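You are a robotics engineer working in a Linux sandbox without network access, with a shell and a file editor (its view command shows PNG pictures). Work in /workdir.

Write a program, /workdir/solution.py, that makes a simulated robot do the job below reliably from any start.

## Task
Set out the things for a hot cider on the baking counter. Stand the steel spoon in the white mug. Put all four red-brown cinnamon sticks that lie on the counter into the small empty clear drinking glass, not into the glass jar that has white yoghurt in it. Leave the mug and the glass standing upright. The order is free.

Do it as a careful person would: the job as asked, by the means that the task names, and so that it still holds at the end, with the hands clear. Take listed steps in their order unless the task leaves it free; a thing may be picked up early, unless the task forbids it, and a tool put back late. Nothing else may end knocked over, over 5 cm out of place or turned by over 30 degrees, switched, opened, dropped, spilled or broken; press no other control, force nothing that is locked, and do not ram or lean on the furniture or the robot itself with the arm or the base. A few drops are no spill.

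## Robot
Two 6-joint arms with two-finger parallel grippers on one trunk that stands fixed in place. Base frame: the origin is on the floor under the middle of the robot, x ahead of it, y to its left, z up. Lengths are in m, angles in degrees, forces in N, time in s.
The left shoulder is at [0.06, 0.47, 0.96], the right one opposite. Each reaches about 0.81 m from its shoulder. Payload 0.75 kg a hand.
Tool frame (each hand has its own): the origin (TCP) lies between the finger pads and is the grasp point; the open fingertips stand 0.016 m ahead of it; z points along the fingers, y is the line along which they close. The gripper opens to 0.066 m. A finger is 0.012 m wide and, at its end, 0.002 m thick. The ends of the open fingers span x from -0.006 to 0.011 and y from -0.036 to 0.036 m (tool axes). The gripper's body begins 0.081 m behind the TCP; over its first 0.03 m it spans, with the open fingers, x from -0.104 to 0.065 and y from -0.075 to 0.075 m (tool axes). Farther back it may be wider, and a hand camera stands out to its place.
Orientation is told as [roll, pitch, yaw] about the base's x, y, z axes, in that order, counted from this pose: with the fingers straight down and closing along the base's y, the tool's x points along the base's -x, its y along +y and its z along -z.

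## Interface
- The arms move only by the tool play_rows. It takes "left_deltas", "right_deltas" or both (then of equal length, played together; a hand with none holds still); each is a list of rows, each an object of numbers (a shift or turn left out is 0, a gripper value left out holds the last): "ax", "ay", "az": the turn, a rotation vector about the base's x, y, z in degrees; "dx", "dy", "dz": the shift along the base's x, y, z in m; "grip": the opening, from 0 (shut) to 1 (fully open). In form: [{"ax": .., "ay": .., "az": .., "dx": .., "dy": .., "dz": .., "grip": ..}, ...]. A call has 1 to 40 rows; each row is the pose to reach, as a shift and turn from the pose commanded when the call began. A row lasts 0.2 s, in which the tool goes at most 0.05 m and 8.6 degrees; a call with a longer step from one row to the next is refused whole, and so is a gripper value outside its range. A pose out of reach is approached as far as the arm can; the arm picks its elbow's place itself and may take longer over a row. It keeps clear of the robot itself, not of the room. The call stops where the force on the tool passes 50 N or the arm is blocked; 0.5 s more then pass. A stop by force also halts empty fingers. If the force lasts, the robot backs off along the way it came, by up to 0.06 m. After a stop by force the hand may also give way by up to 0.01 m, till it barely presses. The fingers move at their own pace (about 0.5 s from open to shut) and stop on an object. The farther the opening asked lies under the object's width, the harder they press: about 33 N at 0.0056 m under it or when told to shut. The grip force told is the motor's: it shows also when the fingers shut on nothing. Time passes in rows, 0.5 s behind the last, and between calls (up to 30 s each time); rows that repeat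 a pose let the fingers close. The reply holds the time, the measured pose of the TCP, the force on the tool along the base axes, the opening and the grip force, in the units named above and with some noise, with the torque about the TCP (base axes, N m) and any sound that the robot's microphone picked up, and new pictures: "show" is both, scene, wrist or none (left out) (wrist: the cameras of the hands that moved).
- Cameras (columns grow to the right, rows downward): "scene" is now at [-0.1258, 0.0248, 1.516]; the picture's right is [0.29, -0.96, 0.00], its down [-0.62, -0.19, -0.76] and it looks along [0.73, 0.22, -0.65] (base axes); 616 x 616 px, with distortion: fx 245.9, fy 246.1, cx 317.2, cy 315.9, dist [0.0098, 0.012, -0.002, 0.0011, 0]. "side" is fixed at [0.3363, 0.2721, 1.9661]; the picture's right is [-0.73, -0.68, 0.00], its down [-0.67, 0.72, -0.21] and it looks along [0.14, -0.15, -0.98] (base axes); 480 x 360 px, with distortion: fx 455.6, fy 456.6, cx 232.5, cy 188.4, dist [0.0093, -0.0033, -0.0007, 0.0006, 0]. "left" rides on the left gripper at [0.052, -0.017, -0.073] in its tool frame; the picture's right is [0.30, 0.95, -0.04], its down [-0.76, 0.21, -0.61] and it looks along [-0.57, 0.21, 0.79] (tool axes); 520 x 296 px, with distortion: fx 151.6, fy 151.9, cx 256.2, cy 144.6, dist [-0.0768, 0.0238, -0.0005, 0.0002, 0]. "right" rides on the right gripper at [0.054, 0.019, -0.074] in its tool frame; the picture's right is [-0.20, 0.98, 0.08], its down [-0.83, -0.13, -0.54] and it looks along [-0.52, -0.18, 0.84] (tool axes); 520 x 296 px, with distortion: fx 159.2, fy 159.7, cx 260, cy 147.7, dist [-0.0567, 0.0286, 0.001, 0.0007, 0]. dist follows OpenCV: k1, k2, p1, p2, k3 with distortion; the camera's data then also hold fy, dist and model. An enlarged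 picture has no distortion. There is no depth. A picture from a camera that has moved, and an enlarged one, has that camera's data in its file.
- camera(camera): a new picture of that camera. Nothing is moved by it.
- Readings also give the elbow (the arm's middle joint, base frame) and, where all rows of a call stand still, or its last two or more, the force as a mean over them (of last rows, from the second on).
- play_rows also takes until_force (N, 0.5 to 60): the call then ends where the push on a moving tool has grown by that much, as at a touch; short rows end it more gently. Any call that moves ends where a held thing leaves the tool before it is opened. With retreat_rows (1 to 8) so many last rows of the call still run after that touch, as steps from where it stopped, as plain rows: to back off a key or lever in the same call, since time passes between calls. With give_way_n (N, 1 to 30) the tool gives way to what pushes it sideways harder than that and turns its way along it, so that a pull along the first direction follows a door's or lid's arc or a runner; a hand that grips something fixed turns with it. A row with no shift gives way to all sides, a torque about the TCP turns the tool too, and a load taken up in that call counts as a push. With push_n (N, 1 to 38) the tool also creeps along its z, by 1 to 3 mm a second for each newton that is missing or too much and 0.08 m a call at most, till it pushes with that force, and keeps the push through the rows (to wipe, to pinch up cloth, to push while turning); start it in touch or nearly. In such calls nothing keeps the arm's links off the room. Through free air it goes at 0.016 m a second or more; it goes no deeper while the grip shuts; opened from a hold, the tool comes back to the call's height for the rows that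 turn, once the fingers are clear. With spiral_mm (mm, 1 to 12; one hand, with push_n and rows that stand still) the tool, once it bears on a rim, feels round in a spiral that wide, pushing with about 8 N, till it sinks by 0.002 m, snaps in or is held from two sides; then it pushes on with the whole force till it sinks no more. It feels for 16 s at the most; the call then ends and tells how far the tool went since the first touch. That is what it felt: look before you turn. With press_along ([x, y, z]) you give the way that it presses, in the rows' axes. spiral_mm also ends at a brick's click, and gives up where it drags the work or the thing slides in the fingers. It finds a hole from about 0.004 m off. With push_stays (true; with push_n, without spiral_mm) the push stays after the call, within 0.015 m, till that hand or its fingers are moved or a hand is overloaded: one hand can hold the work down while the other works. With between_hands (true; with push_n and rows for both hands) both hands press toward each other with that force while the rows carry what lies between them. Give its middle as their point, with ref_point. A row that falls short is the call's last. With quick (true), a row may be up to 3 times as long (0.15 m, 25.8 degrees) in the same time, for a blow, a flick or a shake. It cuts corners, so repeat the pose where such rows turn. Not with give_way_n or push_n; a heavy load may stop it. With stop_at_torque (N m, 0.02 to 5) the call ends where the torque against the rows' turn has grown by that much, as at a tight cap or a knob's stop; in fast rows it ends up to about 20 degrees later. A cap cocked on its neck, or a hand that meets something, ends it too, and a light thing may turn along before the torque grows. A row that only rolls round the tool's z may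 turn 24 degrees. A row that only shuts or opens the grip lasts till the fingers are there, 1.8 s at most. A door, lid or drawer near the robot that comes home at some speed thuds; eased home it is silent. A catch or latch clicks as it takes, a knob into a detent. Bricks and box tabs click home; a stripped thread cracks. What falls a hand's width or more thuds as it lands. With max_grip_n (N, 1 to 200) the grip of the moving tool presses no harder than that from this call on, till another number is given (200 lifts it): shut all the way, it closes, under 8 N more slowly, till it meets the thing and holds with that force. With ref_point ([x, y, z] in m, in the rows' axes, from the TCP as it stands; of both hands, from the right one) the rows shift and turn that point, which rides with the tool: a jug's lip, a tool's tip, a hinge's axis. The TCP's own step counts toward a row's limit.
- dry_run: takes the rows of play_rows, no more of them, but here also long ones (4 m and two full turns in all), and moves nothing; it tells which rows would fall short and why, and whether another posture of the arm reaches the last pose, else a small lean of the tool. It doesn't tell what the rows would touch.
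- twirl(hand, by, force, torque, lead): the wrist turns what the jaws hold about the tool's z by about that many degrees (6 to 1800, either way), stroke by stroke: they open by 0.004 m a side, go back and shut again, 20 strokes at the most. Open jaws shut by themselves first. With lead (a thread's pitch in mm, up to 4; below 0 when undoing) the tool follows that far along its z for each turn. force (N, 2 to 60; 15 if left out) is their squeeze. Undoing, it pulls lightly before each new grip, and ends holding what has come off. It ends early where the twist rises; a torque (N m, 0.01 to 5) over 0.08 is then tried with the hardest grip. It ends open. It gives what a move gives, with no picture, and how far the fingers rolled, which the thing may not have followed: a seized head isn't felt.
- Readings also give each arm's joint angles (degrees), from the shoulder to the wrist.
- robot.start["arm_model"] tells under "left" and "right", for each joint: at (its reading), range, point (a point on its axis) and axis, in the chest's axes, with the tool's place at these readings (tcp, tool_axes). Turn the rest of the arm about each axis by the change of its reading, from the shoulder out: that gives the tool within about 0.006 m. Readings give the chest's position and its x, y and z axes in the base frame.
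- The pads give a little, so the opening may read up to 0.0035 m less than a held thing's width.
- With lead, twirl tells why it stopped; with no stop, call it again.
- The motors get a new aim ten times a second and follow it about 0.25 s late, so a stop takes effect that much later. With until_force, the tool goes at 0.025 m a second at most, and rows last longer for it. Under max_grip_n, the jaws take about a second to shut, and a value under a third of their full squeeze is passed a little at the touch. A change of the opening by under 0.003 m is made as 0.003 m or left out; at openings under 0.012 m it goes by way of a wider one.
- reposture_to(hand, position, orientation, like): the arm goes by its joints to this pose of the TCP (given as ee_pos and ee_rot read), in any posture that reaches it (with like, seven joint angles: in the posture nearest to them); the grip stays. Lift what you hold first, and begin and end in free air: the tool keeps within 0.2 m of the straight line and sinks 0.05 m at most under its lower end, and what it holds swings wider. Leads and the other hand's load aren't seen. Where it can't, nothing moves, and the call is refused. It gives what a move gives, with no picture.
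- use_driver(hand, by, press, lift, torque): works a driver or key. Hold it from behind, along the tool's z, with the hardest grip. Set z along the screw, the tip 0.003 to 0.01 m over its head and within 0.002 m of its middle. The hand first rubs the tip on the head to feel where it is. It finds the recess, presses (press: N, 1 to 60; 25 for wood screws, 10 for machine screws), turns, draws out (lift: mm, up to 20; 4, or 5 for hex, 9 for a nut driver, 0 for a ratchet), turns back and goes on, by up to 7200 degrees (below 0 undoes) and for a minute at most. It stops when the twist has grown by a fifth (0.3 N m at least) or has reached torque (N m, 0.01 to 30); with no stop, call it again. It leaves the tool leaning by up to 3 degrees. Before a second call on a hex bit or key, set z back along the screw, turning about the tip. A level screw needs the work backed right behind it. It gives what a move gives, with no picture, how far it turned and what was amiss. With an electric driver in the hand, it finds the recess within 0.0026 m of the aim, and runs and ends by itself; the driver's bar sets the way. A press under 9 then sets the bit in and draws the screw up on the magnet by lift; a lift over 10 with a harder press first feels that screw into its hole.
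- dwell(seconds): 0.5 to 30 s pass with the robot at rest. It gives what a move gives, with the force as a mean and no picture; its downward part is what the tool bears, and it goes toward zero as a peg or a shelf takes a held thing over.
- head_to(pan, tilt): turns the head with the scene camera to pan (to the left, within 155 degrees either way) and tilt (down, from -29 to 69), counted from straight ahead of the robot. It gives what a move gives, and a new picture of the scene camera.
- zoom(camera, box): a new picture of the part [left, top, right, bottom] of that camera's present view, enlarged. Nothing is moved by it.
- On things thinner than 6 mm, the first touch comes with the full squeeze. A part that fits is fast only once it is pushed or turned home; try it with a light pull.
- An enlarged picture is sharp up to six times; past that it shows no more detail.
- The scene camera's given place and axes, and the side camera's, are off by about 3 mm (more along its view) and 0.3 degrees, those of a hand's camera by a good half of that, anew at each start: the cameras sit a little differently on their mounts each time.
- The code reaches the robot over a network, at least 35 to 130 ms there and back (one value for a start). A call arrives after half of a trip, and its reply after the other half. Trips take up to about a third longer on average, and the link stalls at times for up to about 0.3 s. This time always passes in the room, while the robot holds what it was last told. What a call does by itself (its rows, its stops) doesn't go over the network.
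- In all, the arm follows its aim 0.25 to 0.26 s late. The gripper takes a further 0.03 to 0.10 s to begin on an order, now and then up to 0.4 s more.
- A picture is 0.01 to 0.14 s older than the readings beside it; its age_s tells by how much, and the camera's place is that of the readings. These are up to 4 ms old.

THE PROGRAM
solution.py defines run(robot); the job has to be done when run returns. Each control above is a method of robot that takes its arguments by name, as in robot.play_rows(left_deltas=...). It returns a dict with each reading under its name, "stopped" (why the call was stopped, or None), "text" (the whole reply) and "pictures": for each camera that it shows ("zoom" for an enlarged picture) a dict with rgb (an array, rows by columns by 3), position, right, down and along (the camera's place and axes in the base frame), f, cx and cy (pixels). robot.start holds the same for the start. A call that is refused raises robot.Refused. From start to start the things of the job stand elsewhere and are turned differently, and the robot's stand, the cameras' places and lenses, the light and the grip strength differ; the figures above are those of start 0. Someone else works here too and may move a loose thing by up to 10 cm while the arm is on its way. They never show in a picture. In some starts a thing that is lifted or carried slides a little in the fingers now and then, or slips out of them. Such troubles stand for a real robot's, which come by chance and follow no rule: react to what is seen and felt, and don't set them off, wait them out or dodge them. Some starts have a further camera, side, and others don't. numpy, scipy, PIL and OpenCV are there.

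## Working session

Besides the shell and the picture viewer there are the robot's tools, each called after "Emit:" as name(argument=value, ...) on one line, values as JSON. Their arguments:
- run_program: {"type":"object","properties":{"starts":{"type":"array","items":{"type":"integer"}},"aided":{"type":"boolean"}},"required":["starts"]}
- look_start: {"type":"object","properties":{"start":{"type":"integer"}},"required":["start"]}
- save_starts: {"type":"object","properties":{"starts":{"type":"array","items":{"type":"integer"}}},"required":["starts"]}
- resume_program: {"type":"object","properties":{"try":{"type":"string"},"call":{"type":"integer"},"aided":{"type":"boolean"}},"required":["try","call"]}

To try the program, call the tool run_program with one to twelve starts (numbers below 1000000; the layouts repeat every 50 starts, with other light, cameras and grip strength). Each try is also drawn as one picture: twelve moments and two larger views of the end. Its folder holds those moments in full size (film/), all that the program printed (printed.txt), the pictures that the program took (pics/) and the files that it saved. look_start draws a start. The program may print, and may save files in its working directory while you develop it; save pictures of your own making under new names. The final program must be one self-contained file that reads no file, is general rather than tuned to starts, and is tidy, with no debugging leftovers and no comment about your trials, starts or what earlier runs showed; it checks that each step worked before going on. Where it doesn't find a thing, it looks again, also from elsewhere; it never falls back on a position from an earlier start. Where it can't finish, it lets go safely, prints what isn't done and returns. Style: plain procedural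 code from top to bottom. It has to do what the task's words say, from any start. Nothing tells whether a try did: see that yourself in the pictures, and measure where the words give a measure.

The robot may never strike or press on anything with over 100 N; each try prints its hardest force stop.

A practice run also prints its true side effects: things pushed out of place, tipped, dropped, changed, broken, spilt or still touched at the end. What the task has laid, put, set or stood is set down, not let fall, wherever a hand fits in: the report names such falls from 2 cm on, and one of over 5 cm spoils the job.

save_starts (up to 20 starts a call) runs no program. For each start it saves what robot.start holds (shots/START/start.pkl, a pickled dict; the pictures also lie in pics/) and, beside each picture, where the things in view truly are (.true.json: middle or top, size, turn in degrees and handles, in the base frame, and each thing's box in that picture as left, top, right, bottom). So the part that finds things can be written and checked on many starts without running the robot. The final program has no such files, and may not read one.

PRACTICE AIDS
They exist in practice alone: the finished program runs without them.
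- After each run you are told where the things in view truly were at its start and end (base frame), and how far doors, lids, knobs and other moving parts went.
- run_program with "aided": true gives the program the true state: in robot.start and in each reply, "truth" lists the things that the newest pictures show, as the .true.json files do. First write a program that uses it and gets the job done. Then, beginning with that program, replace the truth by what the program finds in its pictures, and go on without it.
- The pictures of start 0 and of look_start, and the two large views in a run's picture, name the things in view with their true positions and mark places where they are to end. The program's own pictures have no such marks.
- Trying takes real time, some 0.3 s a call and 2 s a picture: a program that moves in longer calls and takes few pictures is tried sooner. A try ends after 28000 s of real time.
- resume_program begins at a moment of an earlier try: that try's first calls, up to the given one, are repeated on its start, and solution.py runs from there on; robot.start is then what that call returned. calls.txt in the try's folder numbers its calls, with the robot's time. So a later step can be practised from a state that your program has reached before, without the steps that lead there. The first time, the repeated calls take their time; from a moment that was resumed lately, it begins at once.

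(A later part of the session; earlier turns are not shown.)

```bash
cd /workdir && cat src/40_plan.py
```

```text
# ---------------------------------------------------------------- planning

# The hand as balls (place in tool axes from the fingertips, radius).
BODY = np.array([[x, y, -0.111, 0.017] for x in (-0.008, 0.014) for y in (-0.064, -0.032, 0, 0.032, 0.064)]
                + [[x, y, -0.066, 0.016] for x in (-0.017, 0.017) for y in (-0.025, 0.025)]
                + [[0.056, y, -0.099, 0.015] for y in (-0.018, 0.018)]
                + [[-0.085, 0, -0.134, 0.035], [-0.045, 0, -0.15, 0.02]]
                + [[0, 0, -0.146, 0.035], [0, 0, -0.18, 0.037], [0, 0, -0.216, 0.042]])
PAST_FINGERS = np.array([-0.052, 0, 0.088])  # From the hand's camera to the fingertips.
ROOM_CORNER, ROOM_CELL, ROOM_CELLS = np.array([0.15, -0.7, FLOOR]), 0.01, (80, 140, 50)
GRASP_TILTS = {"stick": (45, 38, 30), "spoon": (15, 5, 25, 35, 45, -5, -15)}
VESSEL_OF = {"stick": "glass", "spoon": "mug"}
INNER_BOTTOM = 0.006
WORST_COST = 40


def finger_edges(gap):
    """Points along the outer edges of the fingers, which widen and thicken from their tips."""
    return np.array([[x * (0.006 + 0.41 * back) + 0.003 - 0.05 * back, y * (gap / 2 + 0.002 + 0.42 * back), -back]
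                     for back in np.arange(0, 0.051, 0.005) for x in (-1, 1) for y in (-1, 1)])


def carried(local, tip, turn):
    """Where points that ride with the tool are, for each of its poses."""
    return tip[..., None, :] + local @ np.swapaxes(turn, -1, -2)


def spine(thing):
    """Points along a stick or the spoon, with its half width at each."""
    shares = np.linspace(-0.45, 0.45, 9)
    widths = np.where(shares > 0.2, 0.018, 0.007) if thing["kind"] == "spoon" else np.full(9, 0.006)
    return thing["centre"] + np.outer(shares * thing["length"], unit(thing["yaw"])), widths


def posts_of(things):
    """Things as upright cylinders: x, y, radius and top."""
    posts = [np.zeros((0, 4))]
    for thing in things:
        if "size" in thing:
            posts.append([[*thing["centre"][:2], thing["size"][0], FLOOR + thing["size"][1]]])
            posts += [[[x, y, 0.012, z + 0.008]] for x, y, z in thing.get("handle", [])]
            if thing["kind"] == "mug" and not MISSING["spoon"]:
                posts.append([[*thing["centre"][:2], 1.4 * thing["size"][0], FLOOR + USUAL_SIZES["spoon"][0]]])
        else:
            places, widths = spine(thing)
            posts.append(np.column_stack([places[:, :2], widths, places[:, 2] + 0.011]))
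    return np.vstack(posts)


def tightness(room, wanted):
    return 9 * np.maximum(1 - room / wanted, 0) ** 2


def room_from_clutter(scene, places):
    return ndimage.map_coordinates(scene["room"], np.moveaxis((places - ROOM_CORNER) / ROOM_CELL, -1, 0), order=1, mode="nearest")


def room_from_things(scene, places, skip=None):
    """Distance from places to the nearest of the job's things, but for the thing skip."""
    room = np.ones(places.shape[:-1])
    for x, y, radius, top in posts_of(thing for thing in things_of(scene) if thing is not skip):
        beside, above = np.hypot(places[..., 0] - x, places[..., 1] - y) - radius, places[..., 2] - top
        room = np.minimum(room, np.where((beside > 0) & (above > 0), np.hypot(beside, above), np.maximum(beside, above)))
    return room


def crowding(scene, balls, radii, wanted):
    """Cost of balls that come nearer than wanted to anything. The map of the clutter is rough and counts for less."""
    sure = np.minimum(room_from_things(scene, balls), balls[..., 2] - FLOOR + 0.012) - radii
    rough = np.maximum(room_from_clutter(scene, balls) - radii, -0.02)
    return tightness(sure.min(-1), wanted) + 0.5 * tightness(rough.min(-1), wanted)


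def arm_balls(hand, joints):
    """The gripper's body and the forearm as balls and their radii."""
    balls = carried(BODY[:, :3], *pose_of(hand, joints))
    forearm = balls[..., -1:, :] + (forward(hand, joints)[2][..., None, :] - balls[..., -1:, :]) * [[0.2], [0.4], [0.6]]
    return np.concatenate([balls, forearm], -2), np.r_[BODY[:, 3], [0.035] * 3]


def pose_cost(scene, hand, stages, turns):
    """Cost of going straight through stages, each of which holds a place of the fingertips for each of the turns."""
    joints = np.array([joints_for(hand, tips, turns) for tips in stages])
    cost = np.where(np.ptp(joints, axis=0).max(-1) < 60, strain(joints).max(0), np.inf)
    reached = np.isfinite(cost)
    cost[reached] += crowding(scene, *arm_balls(hand, joints[:, reached]), 0.03).max(0)
    return cost


def grasp_poses(thing, centres, yaws, grasps):
    """Tool poses for grasps: rows of tilt, skew against the thing's length, and distance back from its middle."""
    tilt, skew, back = np.moveaxis(grasps, -1, 0)
    lowest_corner = np.sin(np.radians(tilt)) * np.where(tilt > 0, 0.009, -0.003)
    tips = centres - unit(yaws) * back[..., None] + UP * lowest_corner[..., None]
    return tips, tool_turn(yaws + skew, tilt, 0)


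def opening_for(skew):
    return 0.028 + 0.0003 * abs(skew)


def grasp_cost(scene, hand, thing, centres, yaws, grasps):
    """Cost of the hand's being at the counter with a thing that lies at these centres and points along these yaws."""
    tips, turns = grasp_poses(thing, centres, yaws, grasps)
    cost = pose_cost(scene, hand, [tips, tips + 0.06 * UP], turns) + (grasps[..., 1] / 17) ** 2
    reached = np.isfinite(cost)
    fingers = carried(finger_edges(opening_for(0)), tips[reached], turns[reached])
    room = np.minimum(room_from_things(scene, fingers, thing), np.maximum(room_from_clutter(scene, fingers), 0))
    cost[reached] += 0.3 * tightness(room.min(-1), 0.006)
    return cost + 4 * thing["misses"] * RANDOM.random(cost.shape)  # After a miss, another grasp gets its chance.


def load_of(thing, grasp):
    """The held thing: its free end in tool axes from the fingertips, and the direction toward that end."""
    tip, turn = grasp_poses(thing, np.zeros(3), 0, grasp * [1, 0, 1])
    return {"kind": thing["kind"], "length": thing["length"], "along": unit(0) @ turn,
            "end": (points(thing["length"] / 2, 0, 0.005) - tip) @ turn}


def load_points(load):
    """Points along the edges of the held thing, in tool axes."""
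    backs = np.linspace(0, load["length"], 15)
    widths = np.full(15, 0.006)
    if load["kind"] == "spoon":
        widths = np.interp(backs / load["length"], [0, 0.07, 0.15, 0.23, 0.31], [0.006, 0.017, 0.02, 0.017, 0.006])
    face = np.cross(load["along"], [0, 1, 0])
    return np.vstack([load["end"] - np.outer(backs, load["along"]) + np.outer(widths, [0, y, 0]) + 0.004 * x * face
                      for x in (-1, 1) for y in (-1, 1)])


def wall_room(vessel, places):
    """How far places, told from the middle of a vessel's foot, stay inside or above its wall."""
    radius, height = vessel["size"]
    out, above = length(places[..., :2]), places[..., 2] - height
    inner = radius * (0.92 + 0.17 * np.minimum(above, 0) / height if vessel["kind"] == "glass" else 0.88)
    return np.where(above > 0, np.hypot(np.maximum(np.maximum(inner - out, out - radius), 0), above), inner - out)


def rate_ends(vessel, load, turn, ends):
    """Cost of letting the load go with its free end at these places, told from the middle of the vessel's foot."""
    local = (np.vstack([finger_edges(0.012), load_points(load)]) - load["end"]) @ turn.T
    room = wall_room(vessel, ends[:, None] + local).min(-1)
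    return tightness(room, 0.008) + ((ends[:, 2] - INNER_BOTTOM) / 0.02) ** 2 - 10 * room


def put_stages(vessel, load, turns, bearings, ends):
    """The fingertips' places on the way in: short of the vessel to look into it, above it, and where they let go."""
    tips = vessel["centre"] + ends - turns @ load["end"]
    hovers = tips + UP * (vessel["size"][1] + 0.018 - ends[..., 2:])
    peeks = hovers + 0.008 * UP
    if load["kind"] == "stick":
        sights = turns @ PAST_FINGERS
        short = np.maximum(0.05 - 0.09 * (sights * unit(bearings)).sum(-1) / np.minimum(sights[..., 2], -0.07), 0.04)
        peeks[..., :2] = (vessel["centre"] - short[..., None] * unit(bearings))[..., :2]
    return peeks, hovers, tips


def plan_put(scene, hand, load):
    """The best way for a hand to stand its load in the vessel."""
    vessel, plans = scene[VESSEL_OF[load["kind"]]], []
    bearings = np.arange(-120, 121, 4)
    ends = combinations(np.arange(-0.024, 0.025, 0.002), [0], INNER_BOTTOM + np.arange(0.002, 0.04, 0.002))
    for tilt in range(10, 91, 5):
        along = tool_turn(0, tilt, 180) @ load["along"]
        lean = np.degrees(np.arctan2(along[0], -along[2]))
        if abs(lean) < 27:
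            rates, turns = rate_ends(vessel, load, tool_turn(0, tilt, 180), ends), tool_turn(bearings, tilt, 180)
            peeks, hovers, tips = put_stages(vessel, load, turns, bearings, about(2, bearings) @ ends[rates.argmin()])
            costs = pose_cost(scene, hand, [tips, hovers, peeks], turns) + rates.min() + (lean / 25) ** 2 + (bearings / 150) ** 2
            best = costs.argmin()
            plans.append({"cost": costs[best], "turn": turns[best], "peek": peeks[best], "bearing": bearings[best], "tilt": tilt})
    return min(plans, key=lambda plan: plan["cost"], default={"cost": np.inf})


def plan_spots(vessel, load, plan, cameras):
    """Places for the load in the vessel, the best first: clear of the wall and of the sticks that the cameras see."""
    across = np.arange(-0.024, 0.025, 0.002)
    ends = combinations(across, across, INNER_BOTTOM + np.arange(0.002, 0.034, 0.003))
    ends = ends[wall_room(vessel, ends) > 0.007]
    cost = rate_ends(vessel, load, plan["turn"], ends)
    if load["kind"] == "stick":
        shaft = ends[:, None] * [1, 1, 0] + np.outer(np.linspace(0.012, vessel["size"][1], 20), UP)
        room = np.max([room_from_sticks(camera, camera["glass"] + shaft) for camera in cameras], 0)
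        held = shaft[..., 2] > ends[:, 2:] - 0.004
        cost += (tightness(room, 0.014) * (0.6 + held * (shaft[..., 2] / 0.035) ** 2)).max(-1)
        cost -= 120 * np.minimum(abs(ends @ unit(plan["bearing"] + 90)), 0.009)
    spots = []
    for _ in range(3):
        spots.append(put_stages(vessel, load, plan["turn"], plan["bearing"], ends[cost.argmin()])[1:])
        cost += 3 * tightness(length((ends - ends[cost.argmin()])[:, :2]), 0.015)
    return spots


def end_grasps(scene, hand, thing):
    """The grasps with which a hand can stand the thing in its vessel, and what that will cost."""
    back = thing["length"] / 2 - 0.013 if thing["kind"] == "stick" else scene["mug"]["size"][1] + 0.012 - thing["length"] / 2
    grasps = combinations(GRASP_TILTS[thing["kind"]], [0], [back])
    if (hand, thing["kind"]) not in scene:
        scene[hand, thing["kind"]] = np.array([plan_put(scene, hand, load_of(thing, grasp))["cost"] for grasp in grasps])
    return grasps, scene[hand, thing["kind"]] + ((grasps[:, 0] - grasps[0, 0]) / 15) ** 2


def direct_plans(scene, thing, centres, yaws, skews):
    """Cost, hand, yaw and grasp of the best one-handed way into the vessel from each of these places."""
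    ends, costs, choices = (0, 180) if thing["kind"] == "stick" else (0,), [], []
    for hand in HANDS:
        grasps, put_costs = end_grasps(scene, hand, thing)
        index, skew, end = combinations(np.arange(len(grasps)), skews, ends).T
        grasps = grasps[index] + np.outer(skew, [0, 1, 0])
        costs.append(grasp_cost(scene, hand, thing, centres[:, None], yaws[:, None] + end, grasps) + put_costs[index])
        choices += [(hand, *choice) for choice in zip(end, grasps)]
    return [(row.min(), *choices[row.argmin()]) for row in np.hstack(costs)]


def plan_direct(scene, thing):
    skews = (0, -12, 12, -24, 24) if thing["kind"] == "stick" else (0, -10, 10)
    cost, hand, end, grasp = direct_plans(scene, thing, thing["centre"][None], np.array([thing["yaw"]]), skews)[0]
    return {"cost": cost, "thing": thing, "hand": hand, "end": end, "grasp": grasp}


def free_places(scene, thing):
    """Centres and yaws at which the thing could lie on the bare counter between the arms."""
    x, y, yaws = combinations(np.arange(0.3, 0.6, 0.03), np.arange(-0.36, 0.37, 0.04), np.arange(0, 360, 15)).T
    places = points(x, y, FLOOR + 0.005)[:, None] + unit(yaws)[:, None] * np.linspace(-0.5, 0.5, 7)[:, None] * thing["length"]
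    room = np.minimum(room_from_things(scene, places, thing), room_from_clutter(scene, places))
    room = np.minimum(room, probe(scene["view"], "behind", places) - 0.005).min(-1)
    free = room > min(0.035, room.max() - 0.01)
    return points(x, y, FLOOR)[free], yaws[free]


def plan_relay(scene, thing):
    """The best way to lay a thing down elsewhere, so that it can then be taken as the vessel needs it."""
    centres, yaws = free_places(scene, thing)
    onward = np.array([plan[0] for plan in direct_plans(scene, thing, centres, yaws, (0,))])
    handy = np.argsort(onward)[:400]
    centres, yaws, onward = centres[handy], yaws[handy], onward[handy] + 2 * length(centres[handy] - thing["centre"])
    is_stick, best = thing["kind"] == "stick", {"cost": np.inf}
    for hand in HANDS:
        for end, tilt in combinations((0, 180), (0, -13, 13, -26, 26, -42, 42)):
            grasps = combinations([tilt], (0, -15, 15, -28, 28) if is_stick else (0, -10, 10), [0.0])
            taking = grasp_cost(scene, hand, thing, thing["centre"], thing["yaw"] + end, grasps)
            if taking.min() < best["cost"] and len(centres):
                laying = onward + grasp_cost(scene, hand, thing, centres, yaws + end, grasps[0])
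                cost = 3 + taking.min() + laying.min() + (tilt / (90 if is_stick else 25)) ** 2
                if cost < best["cost"]:
                    best = {"cost": cost, "thing": thing, "hand": hand, "end": end, "grasp": grasps[taking.argmin()],
                            "lay": grasp_poses(thing, centres[laying.argmin()], yaws[laying.argmin()] + end, grasps[0])}
    return best


def plan_next(scene, things):
    """Which of these things is the easiest to take, and how."""
    plans = [plan_direct(scene, thing) for thing in things]
    if all(plan["cost"] > 4 for plan in plans):
        plans += [plan_relay(scene, thing) for thing in things]
    return min(plans, key=lambda plan: plan["cost"], default={"cost": np.inf})


def plan_lay(scene, plan):
    """The pose in which the hand lays down what it has taken, at a free place near where it was."""
    thing, grasp = plan["thing"], plan["grasp"] * [1, 0, 1]
    centres, yaws = free_places(scene, thing)
    centres, yaws = np.vstack([thing["centre"], centres]), np.r_[thing["yaw"] + plan["end"] + plan["grasp"][1], yaws]
    cost = grasp_cost(scene, plan["hand"], thing, centres, yaws, grasp) + 2 * length(centres - thing["centre"])
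    cost += tightness(length(centres - scene[VESSEL_OF[thing["kind"]]]["centre"]), 0.25 + thing["length"] / 2)
    return grasp_poses(thing, centres[cost.argmin()], yaws[cost.argmin()], grasp)


def plan_route(scene, hand, goal, load=None):
    """Postures from the present one to a goal, arching up and toward the shoulder as far as is needed."""
    ends = np.array([joints_now(hand), goal])
    share = np.linspace(0, 1, 25)[:, None]
    arch, share = np.minimum(np.minimum(share, 1 - share) / 0.2, 1), np.clip(1.25 * share - 0.125, 0, 1)
    tips, turns, _ = forward(hand, ends * [0, 1, 1, 1, 1, 1])
    wrists = tips - WRIST_TO_TIP * turns[..., 2]
    detours = combinations([0, 0.05, -0.05, -0.11, -0.18], [0], [0, 0.03, 0.06, 0.1, 0.15, 0.22])
    wrists = wrists[0] + share * (wrists[1] - wrists[0]) + arch * detours[:, None]
    routes = np.tile(ends[0] + share * (ends[1] - ends[0]), (len(detours), 1, 1))
    routes[..., 1:3] = inverse(hand, wrists + WRIST_TO_TIP * UP, np.eye(3))[..., 1:3]
    routes[..., 1:3] += np.maximum(min(40, *ends[:, 2]) - routes[..., 2:3], 0) * [-0.5, 1]
    raised = (routes[0, :, 1:3] - routes[..., 1:3]).sum(-1) * np.cos(np.radians(routes[..., 3]))
    routes[..., 4] = np.clip(routes[..., 4] + raised, min(30, *ends[:, 4]), max(118, *ends[:, 4]))
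    between = routes[:, 2:-2]
    low = finger_edges(0.03)[::5] if load is None else np.vstack([finger_edges(0.01)[::5], load_points(load)[::7]])
    low = carried(low, *pose_of(hand, between))
    cost = crowding(scene, *arm_balls(hand, between), 0.05) + crowding(scene, low, 0, 0.05) + np.minimum(strain(between), 10) / 5
    if load is not None:  # What slips out should land on the counter, and not from high up.
        behind = probe(scene["view"], "behind", points(low[..., 0], low[..., 1], FLOOR)).mean(-1)
        cost += 3 * np.clip(1 - behind / 0.07, 0, 1) + 3 * low[..., 2].mean(-1)
    return routes[(cost.mean(1) + 0.3 * cost.max(1) + 4 * length(detours)).argmin(), 1:]
```

```bash
cd /workdir && cat src/50_survey.py src/60_move.py
```

```text
# ---------------------------------------------------------------- the scene

def things_of(scene):
    return [scene["glass"], scene["mug"], *scene["stick"], *scene["spoon"]]


def mark_clutter(view, scene):
    """Adds a layer to a top view that tells where the counter is hidden by something other than the job's things."""
    hidden = np.uint8((view["bare"] == 0) & (scene["view"]["behind"] > 0))
    for x, y, radius, top in posts_of(things_of(scene)):
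        shell = np.vstack([points(x, y, z) + (radius + 0.005) * unit(np.arange(0, 360, 20)) for z in (FLOOR, top)])
        cv2.fillConvexPoly(hidden, cv2.convexHull(np.int32(project(view, shell))), 0)
    labels, _ = ndimage.label(hidden)
    hidden[(np.bincount(labels.ravel()) < 700)[labels]] = 0
    hidden = cv2.morphologyEx(cv2.morphologyEx(hidden, cv2.MORPH_CLOSE, disc(45)), cv2.MORPH_OPEN, disc(21))
    view["clear"] = 1 - np.float32(hidden)


def map_room(scene):
    """For each cell of the room over the counter, its distance from the clutter."""
    mark_clutter(scene["view"], scene)
    cells = ROOM_CORNER + ROOM_CELL * np.moveaxis(np.indices(ROOM_CELLS), 0, -1)
    solid = np.logical_and.accumulate(probe(scene["view"], "clear", cells) < 0.5, -1) & (cells[..., 2] < FLOOR + 0.27)
    solid[[0, -1]] = solid[:, [0, -1]] = False
    return ROOM_CELL * (ndimage.distance_transform_edt(~solid) - 0.5)


def call(control, **arguments):
    """Calls one of the robot's controls and keeps its readings."""
    reply = control(**arguments)
    NOW.update(reply)
    return reply


def turn_head(robot, pan):
    NOW["scene camera"] = pinhole(call(robot.head_to, pan=pan, tilt=45)["pictures"]["scene"])
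    NOW["eye"] = NOW["scene camera"]["position"]
    for hand in HANDS:
        forget(hand, ("shift", "turn"))


def hand_picture(robot, scene, hand, afresh=False):
    """A hand camera's picture in the map. It corrects where the hand is thought to be, afresh even from scratch."""
    picture = pinhole(call(robot.camera, camera=hand)["pictures"][hand])
    if not locate_hand(hand, picture, scene) and afresh:
        known = ERRORS[hand], COVARIANCE[hand]
        forget(hand, PARTS)
        if not locate_hand(hand, picture, scene):
            ERRORS[hand], COVARIANCE[hand] = known
    return in_map(hand, picture)


def zoom_at(robot, place, half, name="scene", camera=None):
    """An enlarged picture that takes in half a width to either side of a place; camera is that camera's whole view."""
    camera = camera or NOW["scene camera"]
    size = np.array(camera["rgb"].shape[1::-1])
    reach = size / size[1] * half * camera["f"] / ((place - camera["position"]) @ camera["along"])
    box = np.clip(np.clip(project(camera, place), 0, size) + [-reach, reach], 0, size)
    return pinhole(call(robot.zoom, camera=name, box=[int(side) for side in box.ravel()])["pictures"]["zoom"])


def hand_zoom(robot, scene, hand, place, half):
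    return in_map(hand, zoom_at(robot, place, half, hand, hand_picture(robot, scene, hand)))


def look_at_vessel(robot, vessel, size):
    """Finds a vessel more exactly in a close picture."""
    kind, middle = vessel["kind"], vessel["centre"] + 0.05 * UP
    camera = zoom_at(robot, middle, 0.11)
    view = add_layers(top_view([camera], vessel["centre"] + 0.06 * unit(heading(middle - NOW["eye"])), (320, 320)), True)
    found = dict(find_vessel(view, kind, length(ground(view, FLOOR) - vessel["centre"]) < 0.02, size), picture=camera)
    if kind == "mug":
        return dict(found, handle=find_handle(view, found))
    return measure_glass(camera, found) if size is None else found


def map_counter(robot, earlier):
    """Draws the map from the scene camera's pictures and finds the things of the job in it."""
    tiles = [zoom_at(robot, points(0.5, y, FLOOR), 0.28) for y in (0.45, 0, -0.45)]
    view = top_view(tiles, points(0.55, 0, FLOOR), (800, 1400))
    x, y, _ = np.moveaxis(ground(view, FLOOR), -1, 0)
    add_layers(view, (x > 0.4) & (x < 0.7))
    view["behind"] = find_front(view)
    view["bare"] = np.float32(bare_counter(view, view["behind"]))
    allowed, scene = (view["behind"] > -0.02) & (x < 0.82) & (abs(y) < 0.62), {"view": view}
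    for kind in ("glass", "mug"):
        size = earlier[kind]["size"] if earlier else None
        scene[kind] = look_at_vessel(robot, find_vessel(view, kind, allowed, size), size)
    for kind in ("stick", "spoon"):
        scene[kind] = find_flat(view, kind, allowed & ~silhouette(view, scene["glass"]))
    scene["room"] = map_room(scene)
    return scene


def survey(robot, earlier):
    """Maps the counter, from other places of the head too if a vessel is unclear. Returns None if it stays so."""
    for least, next_pan in ((0.54, 25), (0.54, -25), (0.54, 0), (0.44, 0)):
        scene = map_counter(robot, earlier)
        if min(scene["glass"]["score"], scene["mug"]["score"]) > least:
            for hand in HANDS:
                forget(hand)
                hand_picture(robot, scene, hand, afresh=True)
            return scene
        turn_head(robot, next_pan)
    print("The glass or the mug is not to be seen standing on the counter.")
    return None


# ---------------------------------------------------------------- moving

# Per hand: the posture that it is held at, the ways in which its joints last turned, and the motors' aim.
HELD_AT = {}


def poses_between(hand, start, aims, pace):
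    """Poses of the TCP that lead through these motor aims in steps that the arm accepts."""
    poses = [forward(hand, start)[:2]]
    for aim in aims:
        for count in range(1, 200):
            tips, turns, _ = forward(hand, np.linspace(start, aim, count + 1))
            steps = Rot.from_matrix(turns[1:] @ np.swapaxes(turns[:-1], 1, 2)).magnitude()
            if length(np.diff(tips, axis=0)).max() < pace and max(np.degrees(steps).max(), abs(aim - start).max() / count) < 8:
                break
        poses += zip(tips[1:], turns[1:])
        start = aim
    return [(tip - TCP_TO_TIP * turn[:, 2], turn) for tip, turn in poses]


def hold_at(hand, joints, ways):
    HELD_AT[hand] = joints, ways, motor_aim(hand, joints, ways)


def play(robot, hand, postures, opening=None, pace=0.04, pressing=False, **options):
    """Moves an arm through postures. Returns whether it got through without a stop."""
    (joints, ways, start), aims = HELD_AT[hand], []
    for posture in postures:
        ways, joints = np.clip(ways + (posture - joints) / 0.1, -1, 1), posture
        aims.append(motor_aim(hand, joints, ways))
    poses = poses_between(hand, start, aims, pace)
    grip = {} if opening is None else {"grip": float(np.clip(opening / FULL_OPENING, 0, 1))}
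    for first in range(0, len(poses) - 1, 40):
        origin, attitude = poses[first]
        steps = [np.r_[place - origin, Rot.from_matrix(turn @ attitude.T).as_rotvec(degrees=True)]
                 for place, turn in poses[first + 1:first + 41]]
        rows = [dict(zip(("dx", "dy", "dz", "ax", "ay", "az"), step.tolist()), **grip) for step in steps]
        if call(robot.play_rows, **{hand + "_deltas": rows}, **options)["stopped"]:
            HELD_AT[hand] = joints_now(hand), ways, joints_now(hand)
            return False
    hold_at(hand, joints if pressing else joints_now(hand), ways)
    return True


def straight(robot, hand, tip, turn, **options):
    """Moves the fingertips along a straight line."""
    start, attitude = pose_of(hand, HELD_AT[hand][0])
    shares = np.linspace(0, 1, 2 + int(length(tip - start) / 0.015))[1:, None]
    turns = Rot.from_rotvec(shares * Rot.from_matrix(turn @ attitude.T).as_rotvec()).as_matrix() @ attitude
    return play(robot, hand, joints_for(hand, start + shares * (tip - start), turns), **options)


def settle(robot, hand, tip, turn, **options):
    """Goes straight to a pose and corrects till the fingertips are there."""
    for wanted in (0.0018, 0.002, 0.003, 0.006):
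        if not straight(robot, hand, tip, turn, **options):
            return False
        if length((pose_now(hand)[0] - tip) * [1, 1, 0.5]) < wanted:
            return True
    return False


def travel(robot, scene, hand, tip, turn, load=None, **options):
    forget(hand)
    return play(robot, hand, plan_route(scene, hand, joints_for(hand, tip, turn), load), **options)


def set_fingers(robot, hand, opening, **options):
    return play(robot, hand, [HELD_AT[hand][0]] * 3, opening, pressing=True, **options)


def rest_pose(hand):
    return SHOULDERS[hand] + [0.2, 0, 0.25], tool_turn(0, 10, 0)


def go_to_rest(robot, scene, hand):
    """Takes the empty hand out of the scene camera's way and opens it."""
    for _ in range(3):
        if travel(robot, scene, hand, *rest_pose(hand)):
            break
        tip, turn = pose_now(hand)
        straight(robot, hand, tip + 0.03 * (UP - turn[:, 2]), turn)
    set_fingers(robot, hand, FULL_OPENING)
```

```bash
cd /workdir && cat src/70_job.py src/90_debug.py; cat ed.py; cat t41.py
```

```text
# ---------------------------------------------------------------- the job

def holds(hand):
    return 0.0012 < NOW[hand + "_finger_gap"] < 0.017 and NOW[hand + "_grasp_force"] > 3


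def touch_down(robot, hand, tip, turn):
    """Lowers the fingertips till the counter holds them up, and learns its height from that."""
    for depth in (0.005, 0.009, 0.013, 0.017):
        if not straight(robot, hand, tip - depth * UP, turn, pace=0.012, pressing=True):
            return False
        above = pose_now(hand)[0][2] - tip[2]
        if above + depth > 0.0035:
            learn(hand, error_effects(hand, False)[2:3], np.array([-above]), 0.001 ** 2)
            return above < 0.009
    return False


def pinch(robot, hand, kind, tip, turn):
    """Shuts the fingers: hard on the spoon, gently on a brittle stick, for which they must not drag on the counter."""
    if kind == "spoon":
        set_fingers(robot, hand, 0, max_grip_n=200)
        return
    for height in (0, 0.0015, 0.003):
        straight(robot, hand, tip + height * UP, turn, pressing=True)
        set_fingers(robot, hand, 0, max_grip_n=10)
        if NOW[hand + "_finger_gap"] < 0.013:
            return


def take(robot, scene, plan):
    """Picks a thing up. Returns whether the hand holds it."""
    hand, thing, grasp = plan["hand"], plan["thing"], plan["grasp"]
    tip, turn = grasp_poses(thing, thing["centre"], thing["yaw"] + plan["end"], grasp)
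    if not travel(robot, scene, hand, tip + 0.06 * UP, turn, opening=opening_for(grasp[1])):
        return False
    for height in (0.04, 0.015):
        seen = refind_flat(hand_picture(robot, scene, hand), thing)
        if not seen and not thing["misses"]:
            return False
        seen = seen or thing  # The scene camera has found it at this place twice.
        tip, turn = grasp_poses(seen, seen["centre"], seen["yaw"] + plan["end"], grasp)
        if not settle(robot, hand, tip + height * UP, turn):
            return False
    if touch_down(robot, hand, tip, turn):
        pinch(robot, hand, thing["kind"], tip, turn)
    if not holds(hand):
        set_fingers(robot, hand, opening_for(grasp[1]))
    straight(robot, hand, tip + 0.06 * UP, turn, pace=0.02)
    return holds(hand)


def let_go(robot, hand, tip, turn):
    """Sets the load on the counter right below it, opens the fingers and lifts them off."""
    if settle(robot, hand, tip + 0.015 * UP, turn) and touch_down(robot, hand, tip, turn):
        straight(robot, hand, tip, turn, pressing=True)
    set_fingers(robot, hand, opening_for(0))
    straight(robot, hand, pose_now(hand)[0] + 0.06 * UP, turn)


def lay(robot, scene, hand, load, tip, turn):
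    """Carries the load to a place on the counter and lays it flat there."""
    for _ in range(3):
        if not holds(hand) or travel(robot, scene, hand, tip + 0.05 * UP, turn, load):
            break
    if holds(hand):
        hand_picture(robot, scene, hand)
        let_go(robot, hand, tip, turn)


def look_into_glass(robot, scene, hand):
    """A close picture of the glass from the hand, with the glass's place in it, or None if it isn't there."""
    glass = scene["glass"]
    close = hand_zoom(robot, scene, hand, glass["centre"] + UP * glass["size"][1], 0.07)
    seen = refind_glass(close, glass)
    least = 0.25 if length(seen["centre"] - glass["centre"]) < 0.004 else 0.4
    return dict(add_layers(close, True), glass=seen["centre"]) if seen["score"] > least else None


def look_from_above(robot, scene, hand, turn):
    """Holds the empty hand's camera over the glass, to see where there is room for a further stick."""
    glass, ahead = scene["glass"], turn @ PAST_FINGERS * [1, 1, 0]
    tip = glass["centre"] + ahead / max(length(ahead) / 0.025, 1) + UP * (glass["size"][1] + 0.035)
    straight(robot, hand, tip, turn, opening=FULL_OPENING)
    set_fingers(robot, hand, FULL_OPENING)
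    return look_into_glass(robot, scene, hand)


def seems_moved(robot, scene, hand, vessel):
    """A last look at the vessel under the hand. It is left out where a survey has proved it wrong before."""
    top = vessel["centre"] + UP * vessel["size"][1]
    if length(top - NOW.get("doubted", 0)) < 0.005:
        return False
    if vessel["kind"] == "mug":
        has_moved = mug_has_moved(zoom_at(robot, top, 0.14), vessel)
    else:
        has_moved = glass_has_moved(hand_zoom(robot, scene, hand, top, 0.07), vessel)
    if has_moved:
        NOW["doubted"] = top
    return has_moved


def release(robot, scene, hand, vessel, tip, turn):
    """Lets the load go in its vessel and draws the fingers away."""
    if vessel["kind"] == "glass":
        set_fingers(robot, hand, NOW[hand + "_finger_gap"] + 0.006)
        straight(robot, hand, points(*tip[:2], FLOOR + vessel["size"][1] + 0.035), turn, pace=0.02)
        NOW["from above"] = look_from_above(robot, scene, hand, turn)
    else:
        set_fingers(robot, hand, 0.03)
        straight(robot, hand, tip - 0.05 * turn[:, 2] + 0.02 * UP, turn, pace=0.02)


def put(robot, scene, hand, load):
    """Stands the load in its vessel. Returns whether it was let go there."""
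    plan, vessel, cameras = plan_put(scene, hand, load), scene[VESSEL_OF[load["kind"]]], []
    if plan["cost"] > WORST_COST or not travel(robot, scene, hand, plan["peek"], plan["turn"], load):
        return False
    if vessel["kind"] == "glass":
        close, above = look_into_glass(robot, scene, hand), NOW.pop("from above", None)
        if not close:
            return False
        cameras = [dict(scene["view"], glass=vessel["centre"]), close]
        if above and length(above["glass"] - close["glass"]) < 0.008:
            cameras.append(above)
        vessel = dict(vessel, centre=close["glass"])
    else:
        hand_picture(robot, scene, hand)
    turn = plan["turn"]
    for hover, tip in plan_spots(vessel, load, plan, cameras):
        if not settle(robot, hand, hover, turn) or seems_moved(robot, scene, hand, vessel):
            return False
        if not settle(robot, hand, hover - 0.011 * UP, turn, pace=0.02) or not holds(hand):
            return False
        if straight(robot, hand, tip, turn, pace=0.01, pressing=True) and length(pose_now(hand)[0] - tip) < 0.02:
            release(robot, scene, hand, vessel, tip, turn)
            return True
        straight(robot, hand, hover, turn, pace=0.02)
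    return False


def deliver(robot, scene, plan):
    """Brings a thing into its vessel, or else to a place on the counter. Returns whether it was put in the vessel."""
    hand, load = plan["hand"], load_of(plan["thing"], plan["grasp"])
    try:
        is_put = take(robot, scene, plan) and "lay" not in plan and put(robot, scene, hand, load)
    except robot.Refused as refusal:
        print("A step was refused:", refusal)
        is_put = False
    if holds(hand):
        lay(robot, scene, hand, load, *(plan.get("lay") or plan_lay(scene, plan)))
    go_to_rest(robot, scene, hand)
    return is_put


def look_around(robot, scene, kind):
    """Looks for sticks or the spoon from above with the hands' cameras, first of all behind the vessels."""
    places = [scene[name]["centre"] + 0.07 * unit(heading(scene[name]["centre"] - NOW["eye"])) for name in ("glass", "mug")]
    places += [points(0.45, y, FLOOR) for y in (0, -0.3, 0.3)]
    bearings, tilts, heights = combinations(np.arange(-90, 91, 10), (25, 35, 45, 55), (0.17, 0.21)).T
    turns = tool_turn(bearings, tilts, 180)
    for place in places:
        tips = place + np.outer(heights, UP) - 0.003 * (tilts[:, None] - 35) * unit(bearings)
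        costs = {hand: pose_cost(scene, hand, [tips], turns) + crowding(scene, tips[:, None], 0.035, 0.03) for hand in HANDS}
        hand = min(HANDS, key=lambda name: costs[name].min())
        best = costs[hand].argmin()
        if costs[hand][best] < WORST_COST / 2:
            travel(robot, scene, hand, tips[best], turns[best])
            view = add_layers(top_view([hand_zoom(robot, scene, hand, place, 0.16)], place, (440, 440)), True)
            go_to_rest(robot, scene, hand)
            on_counter = probe(scene["view"], "behind", ground(view, FLOOR)) > 0
            found = find_flat(dict(view, bare=view["wood"]), kind, on_counter & ~silhouette(view, scene["glass"]))
            if found:
                return found
    return []


def put_away(robot, scene, kind):
    """Puts the things of one kind into their vessel and checks each. Returns the newest survey."""
    vessel, tried = VESSEL_OF[kind], []
    while scene and len(tried) < 16:
        if MISSING[kind] and not scene[kind]:
            scene = survey(robot, scene) or scene
            scene[kind] = scene[kind] or look_around(robot, scene, kind)
        for thing in scene[kind]:
            thing["misses"] = sum(length(thing["centre"] - place) < 0.006 for place in tried)
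        plan = plan_next(scene, scene[kind])
        if plan["cost"] > WORST_COST:
            break
        tried.append(plan["thing"]["centre"])
        is_put = deliver(robot, scene, plan)
        before, scene = scene, survey(robot, scene)
        if scene and (is_put or len(scene[kind]) < len(before[kind])) and content_has_changed(before[vessel], scene[vessel]):
            MISSING[kind] = max(MISSING[kind] - 1, 0)
    return scene


def run(robot):
    NOW.clear()
    NOW.update(robot.start)
    MISSING.update(stick=4, spoon=1)
    turn_head(robot, 0)
    for hand in HANDS:
        forget(hand, PARTS)
        hold_at(hand, joints_now(hand), np.zeros(6))
        play(robot, hand, [joints_for(hand, *rest_pose(hand))])
    scene = survey(robot, None)
    scene = put_away(robot, scene, "stick")
    scene = put_away(robot, scene, "spoon")
    if scene and scene["stick"]:
        scene = put_away(robot, scene, "stick")
    left = {kind: max(MISSING[kind], len(scene[kind]) if scene else 0) for kind in MISSING}
    if left["stick"]:
        print(f"Not done: {left['stick']} of the cinnamon sticks not seen to be in the glass.")
    if left["spoon"]:
        print("Not done: the spoon not seen to be in the mug.")


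# ---- DEBUG WRAPPER (development only)
import pickle, traceback, time
_LOG, _TXT, _STACK = [], [], []
def _fmt(x):
    if isinstance(x, dict): return '{' + ' '.join('%s=%s' % (k, _fmt(v)) for k, v in x.items() if k in ('kind', 'centre', 'yaw', 'length', 'size', 'score', 'cost', 'hand', 'end', 'grasp', 'thing', 'bearing', 'tilt', 'tip', 'stick', 'spoon', 'glass', 'mug', 'along', 'lay')) + '}'
    if isinstance(x, (list, tuple)): return '[' + ' '.join(_fmt(v) for v in x) + ']'
    if isinstance(x, np.ndarray): return '(' + ','.join('%.4g' % round(v, 4) for v in x) + ')' if x.ndim == 1 and len(x) < 8 else '.'
    if isinstance(x, float): return '%.4g' % round(x, 4)
    return str(x)
def _say(*a):
    _TXT.append('%d ' % (len(_LOG) - 1) + ' '.join(_fmt(x) for x in a))
def _lite(x):
    if isinstance(x, dict): return {k: _lite(v) for k, v in x.items()}
    if isinstance(x, (list, tuple)): return [_lite(v) for v in x]
    if isinstance(x, np.ndarray): return x if x.size < 2000 else None
    return x if isinstance(x, (int, float, str, bool, np.generic)) else None
def _trace(name, show=True):
    f = globals().get(name)
    if f is None: return
    def g(*a, **k):
        _STACK.append(name); ent = _LOG[-1]; err = dict(ERRORS), dict(COVARIANCE)
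        try: r = f(*a, **k)
        finally: _STACK.pop()
        if show and not any(s.startswith(('next_plan', 'plan_')) for s in _STACK):
            _say(name, r, *([a[2] * ([1000] * 3 + [57.3] * 3)[:len(a[2])]] if name == 'learn' else []))
            _LOG[-1].setdefault('trace', []).append((name, _lite(a), _lite(r), err))
        return r
    globals()[name] = g
class _Robot:
    def __init__(s, r): s.r = r; s.start = r.start; s.Refused = r.Refused; s.note('start', {}, r.start)
    def note(s, name, k, r):
        d = dict(r); d['tag'] = '/'.join([x for x in _STACK[:2]] + [name + str(k.get('camera', ''))]); d['args'] = k; d['errors'] = dict(ERRORS); d['held'] = dict(HELD_AT)
        d['pictures'] = {c: dict(p, rgb=cv2.imencode('.png', np.ascontiguousarray(p['rgb']))[1]) for c, p in r.get('pictures', {}).items()}
        _LOG.append(d)
        if r.get('stopped'): _say('STOPPED', d['tag'], r['stopped'])
        if 'sound' in r['text'] or 'hear' in r['text']: _say('SOUND', d['tag'], [l for l in r['text'].split('\n') if 'sound' in l or 'hear' in l])
    def __getattr__(s, name):
        def f(**k):
            r = getattr(s.r, name)(**k); s.note(name, k, r); return r
        return f
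_run = run
def run(robot):
    for n in 'survey plan_next take lay put plan_put plan_spots plan_lay touch_down locate_hand learn refind_flat refind_glass look_into_glass mug_has_moved look_around content_has_changed turn_head seems_moved'.split(): _trace(n)
    for n in 'settle travel set_fingers straight look_at_vessel go_to_rest release'.split(): _trace(n, False)
    try: _run(_Robot(robot))
    except Exception: _say(traceback.format_exc()); print(traceback.format_exc()[-600:])
    pickle.dump(_LOG, open('log.pkl', 'wb')); open('trace.txt', 'w').write('\n'.join(_TXT) + '\n')
def rep(f,old,new):
    s=open('/workdir/src/'+f).read(); assert s.count(old)==1,(s.count(old),old); open('/workdir/src/'+f,'w').write(s.replace(old,new))
def span(f,a,b,new):
    s=open('/workdir/src/'+f).read(); i=s.index(a); j=s.index(b,i) if b else len(s); open('/workdir/src/'+f,'w').write(s[:i]+new+s[j:])
from lib import *; import json,resource
from PIL import Image
def P(n,k='zoom'):
    f='runs/013_start61/pics/%03d_%s'%(n,k); d=json.load(open(f+'.json')); d['rgb']=np.array(Image.open(f+'.png').convert('RGB')); return d
class R:
    def __init__(s,n): s.n=n
    def zoom(s,**k): s.n+=1; return {'pictures':{'zoom':P(s.n-1)}}
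print(P(104).keys())
import lib
ff=lib.find_flat
def g(v,k,a):
    cv2.imwrite('v/a.png',np.vstack([bgr(v),np.uint8(np.dstack([a,v['bare'],v['wood']])*255)])[::2,::2])
    n=(a&(v[FLAT_LAYERS[k]]-blur(v[FLAT_LAYERS[k]],12)>0.06))[::3,::3].sum(); t=time.time(); r=ff(v,k,a); print(k,n,len(r),time.time()-t,resource.getrusage(0).ru_maxrss//1000); return r
lib.find_flat=g
sc=None
for n in(104,110):
    NOW['scene camera']=pinhole(P(109,'scene')); NOW['eye']=np.array(P(n)['position'])
    sc=map_counter(R(n),sc); print([(sc[k]['centre'],sc[k]['size'],sc[k]['score']) for k in('glass','mug')],resource.getrusage(0).ru_maxrss//1000)
    if n==104: cv2.imwrite('v/b.png',np.hstack([bgr(sc[k]['picture']) for k in('glass','mug')]))
```

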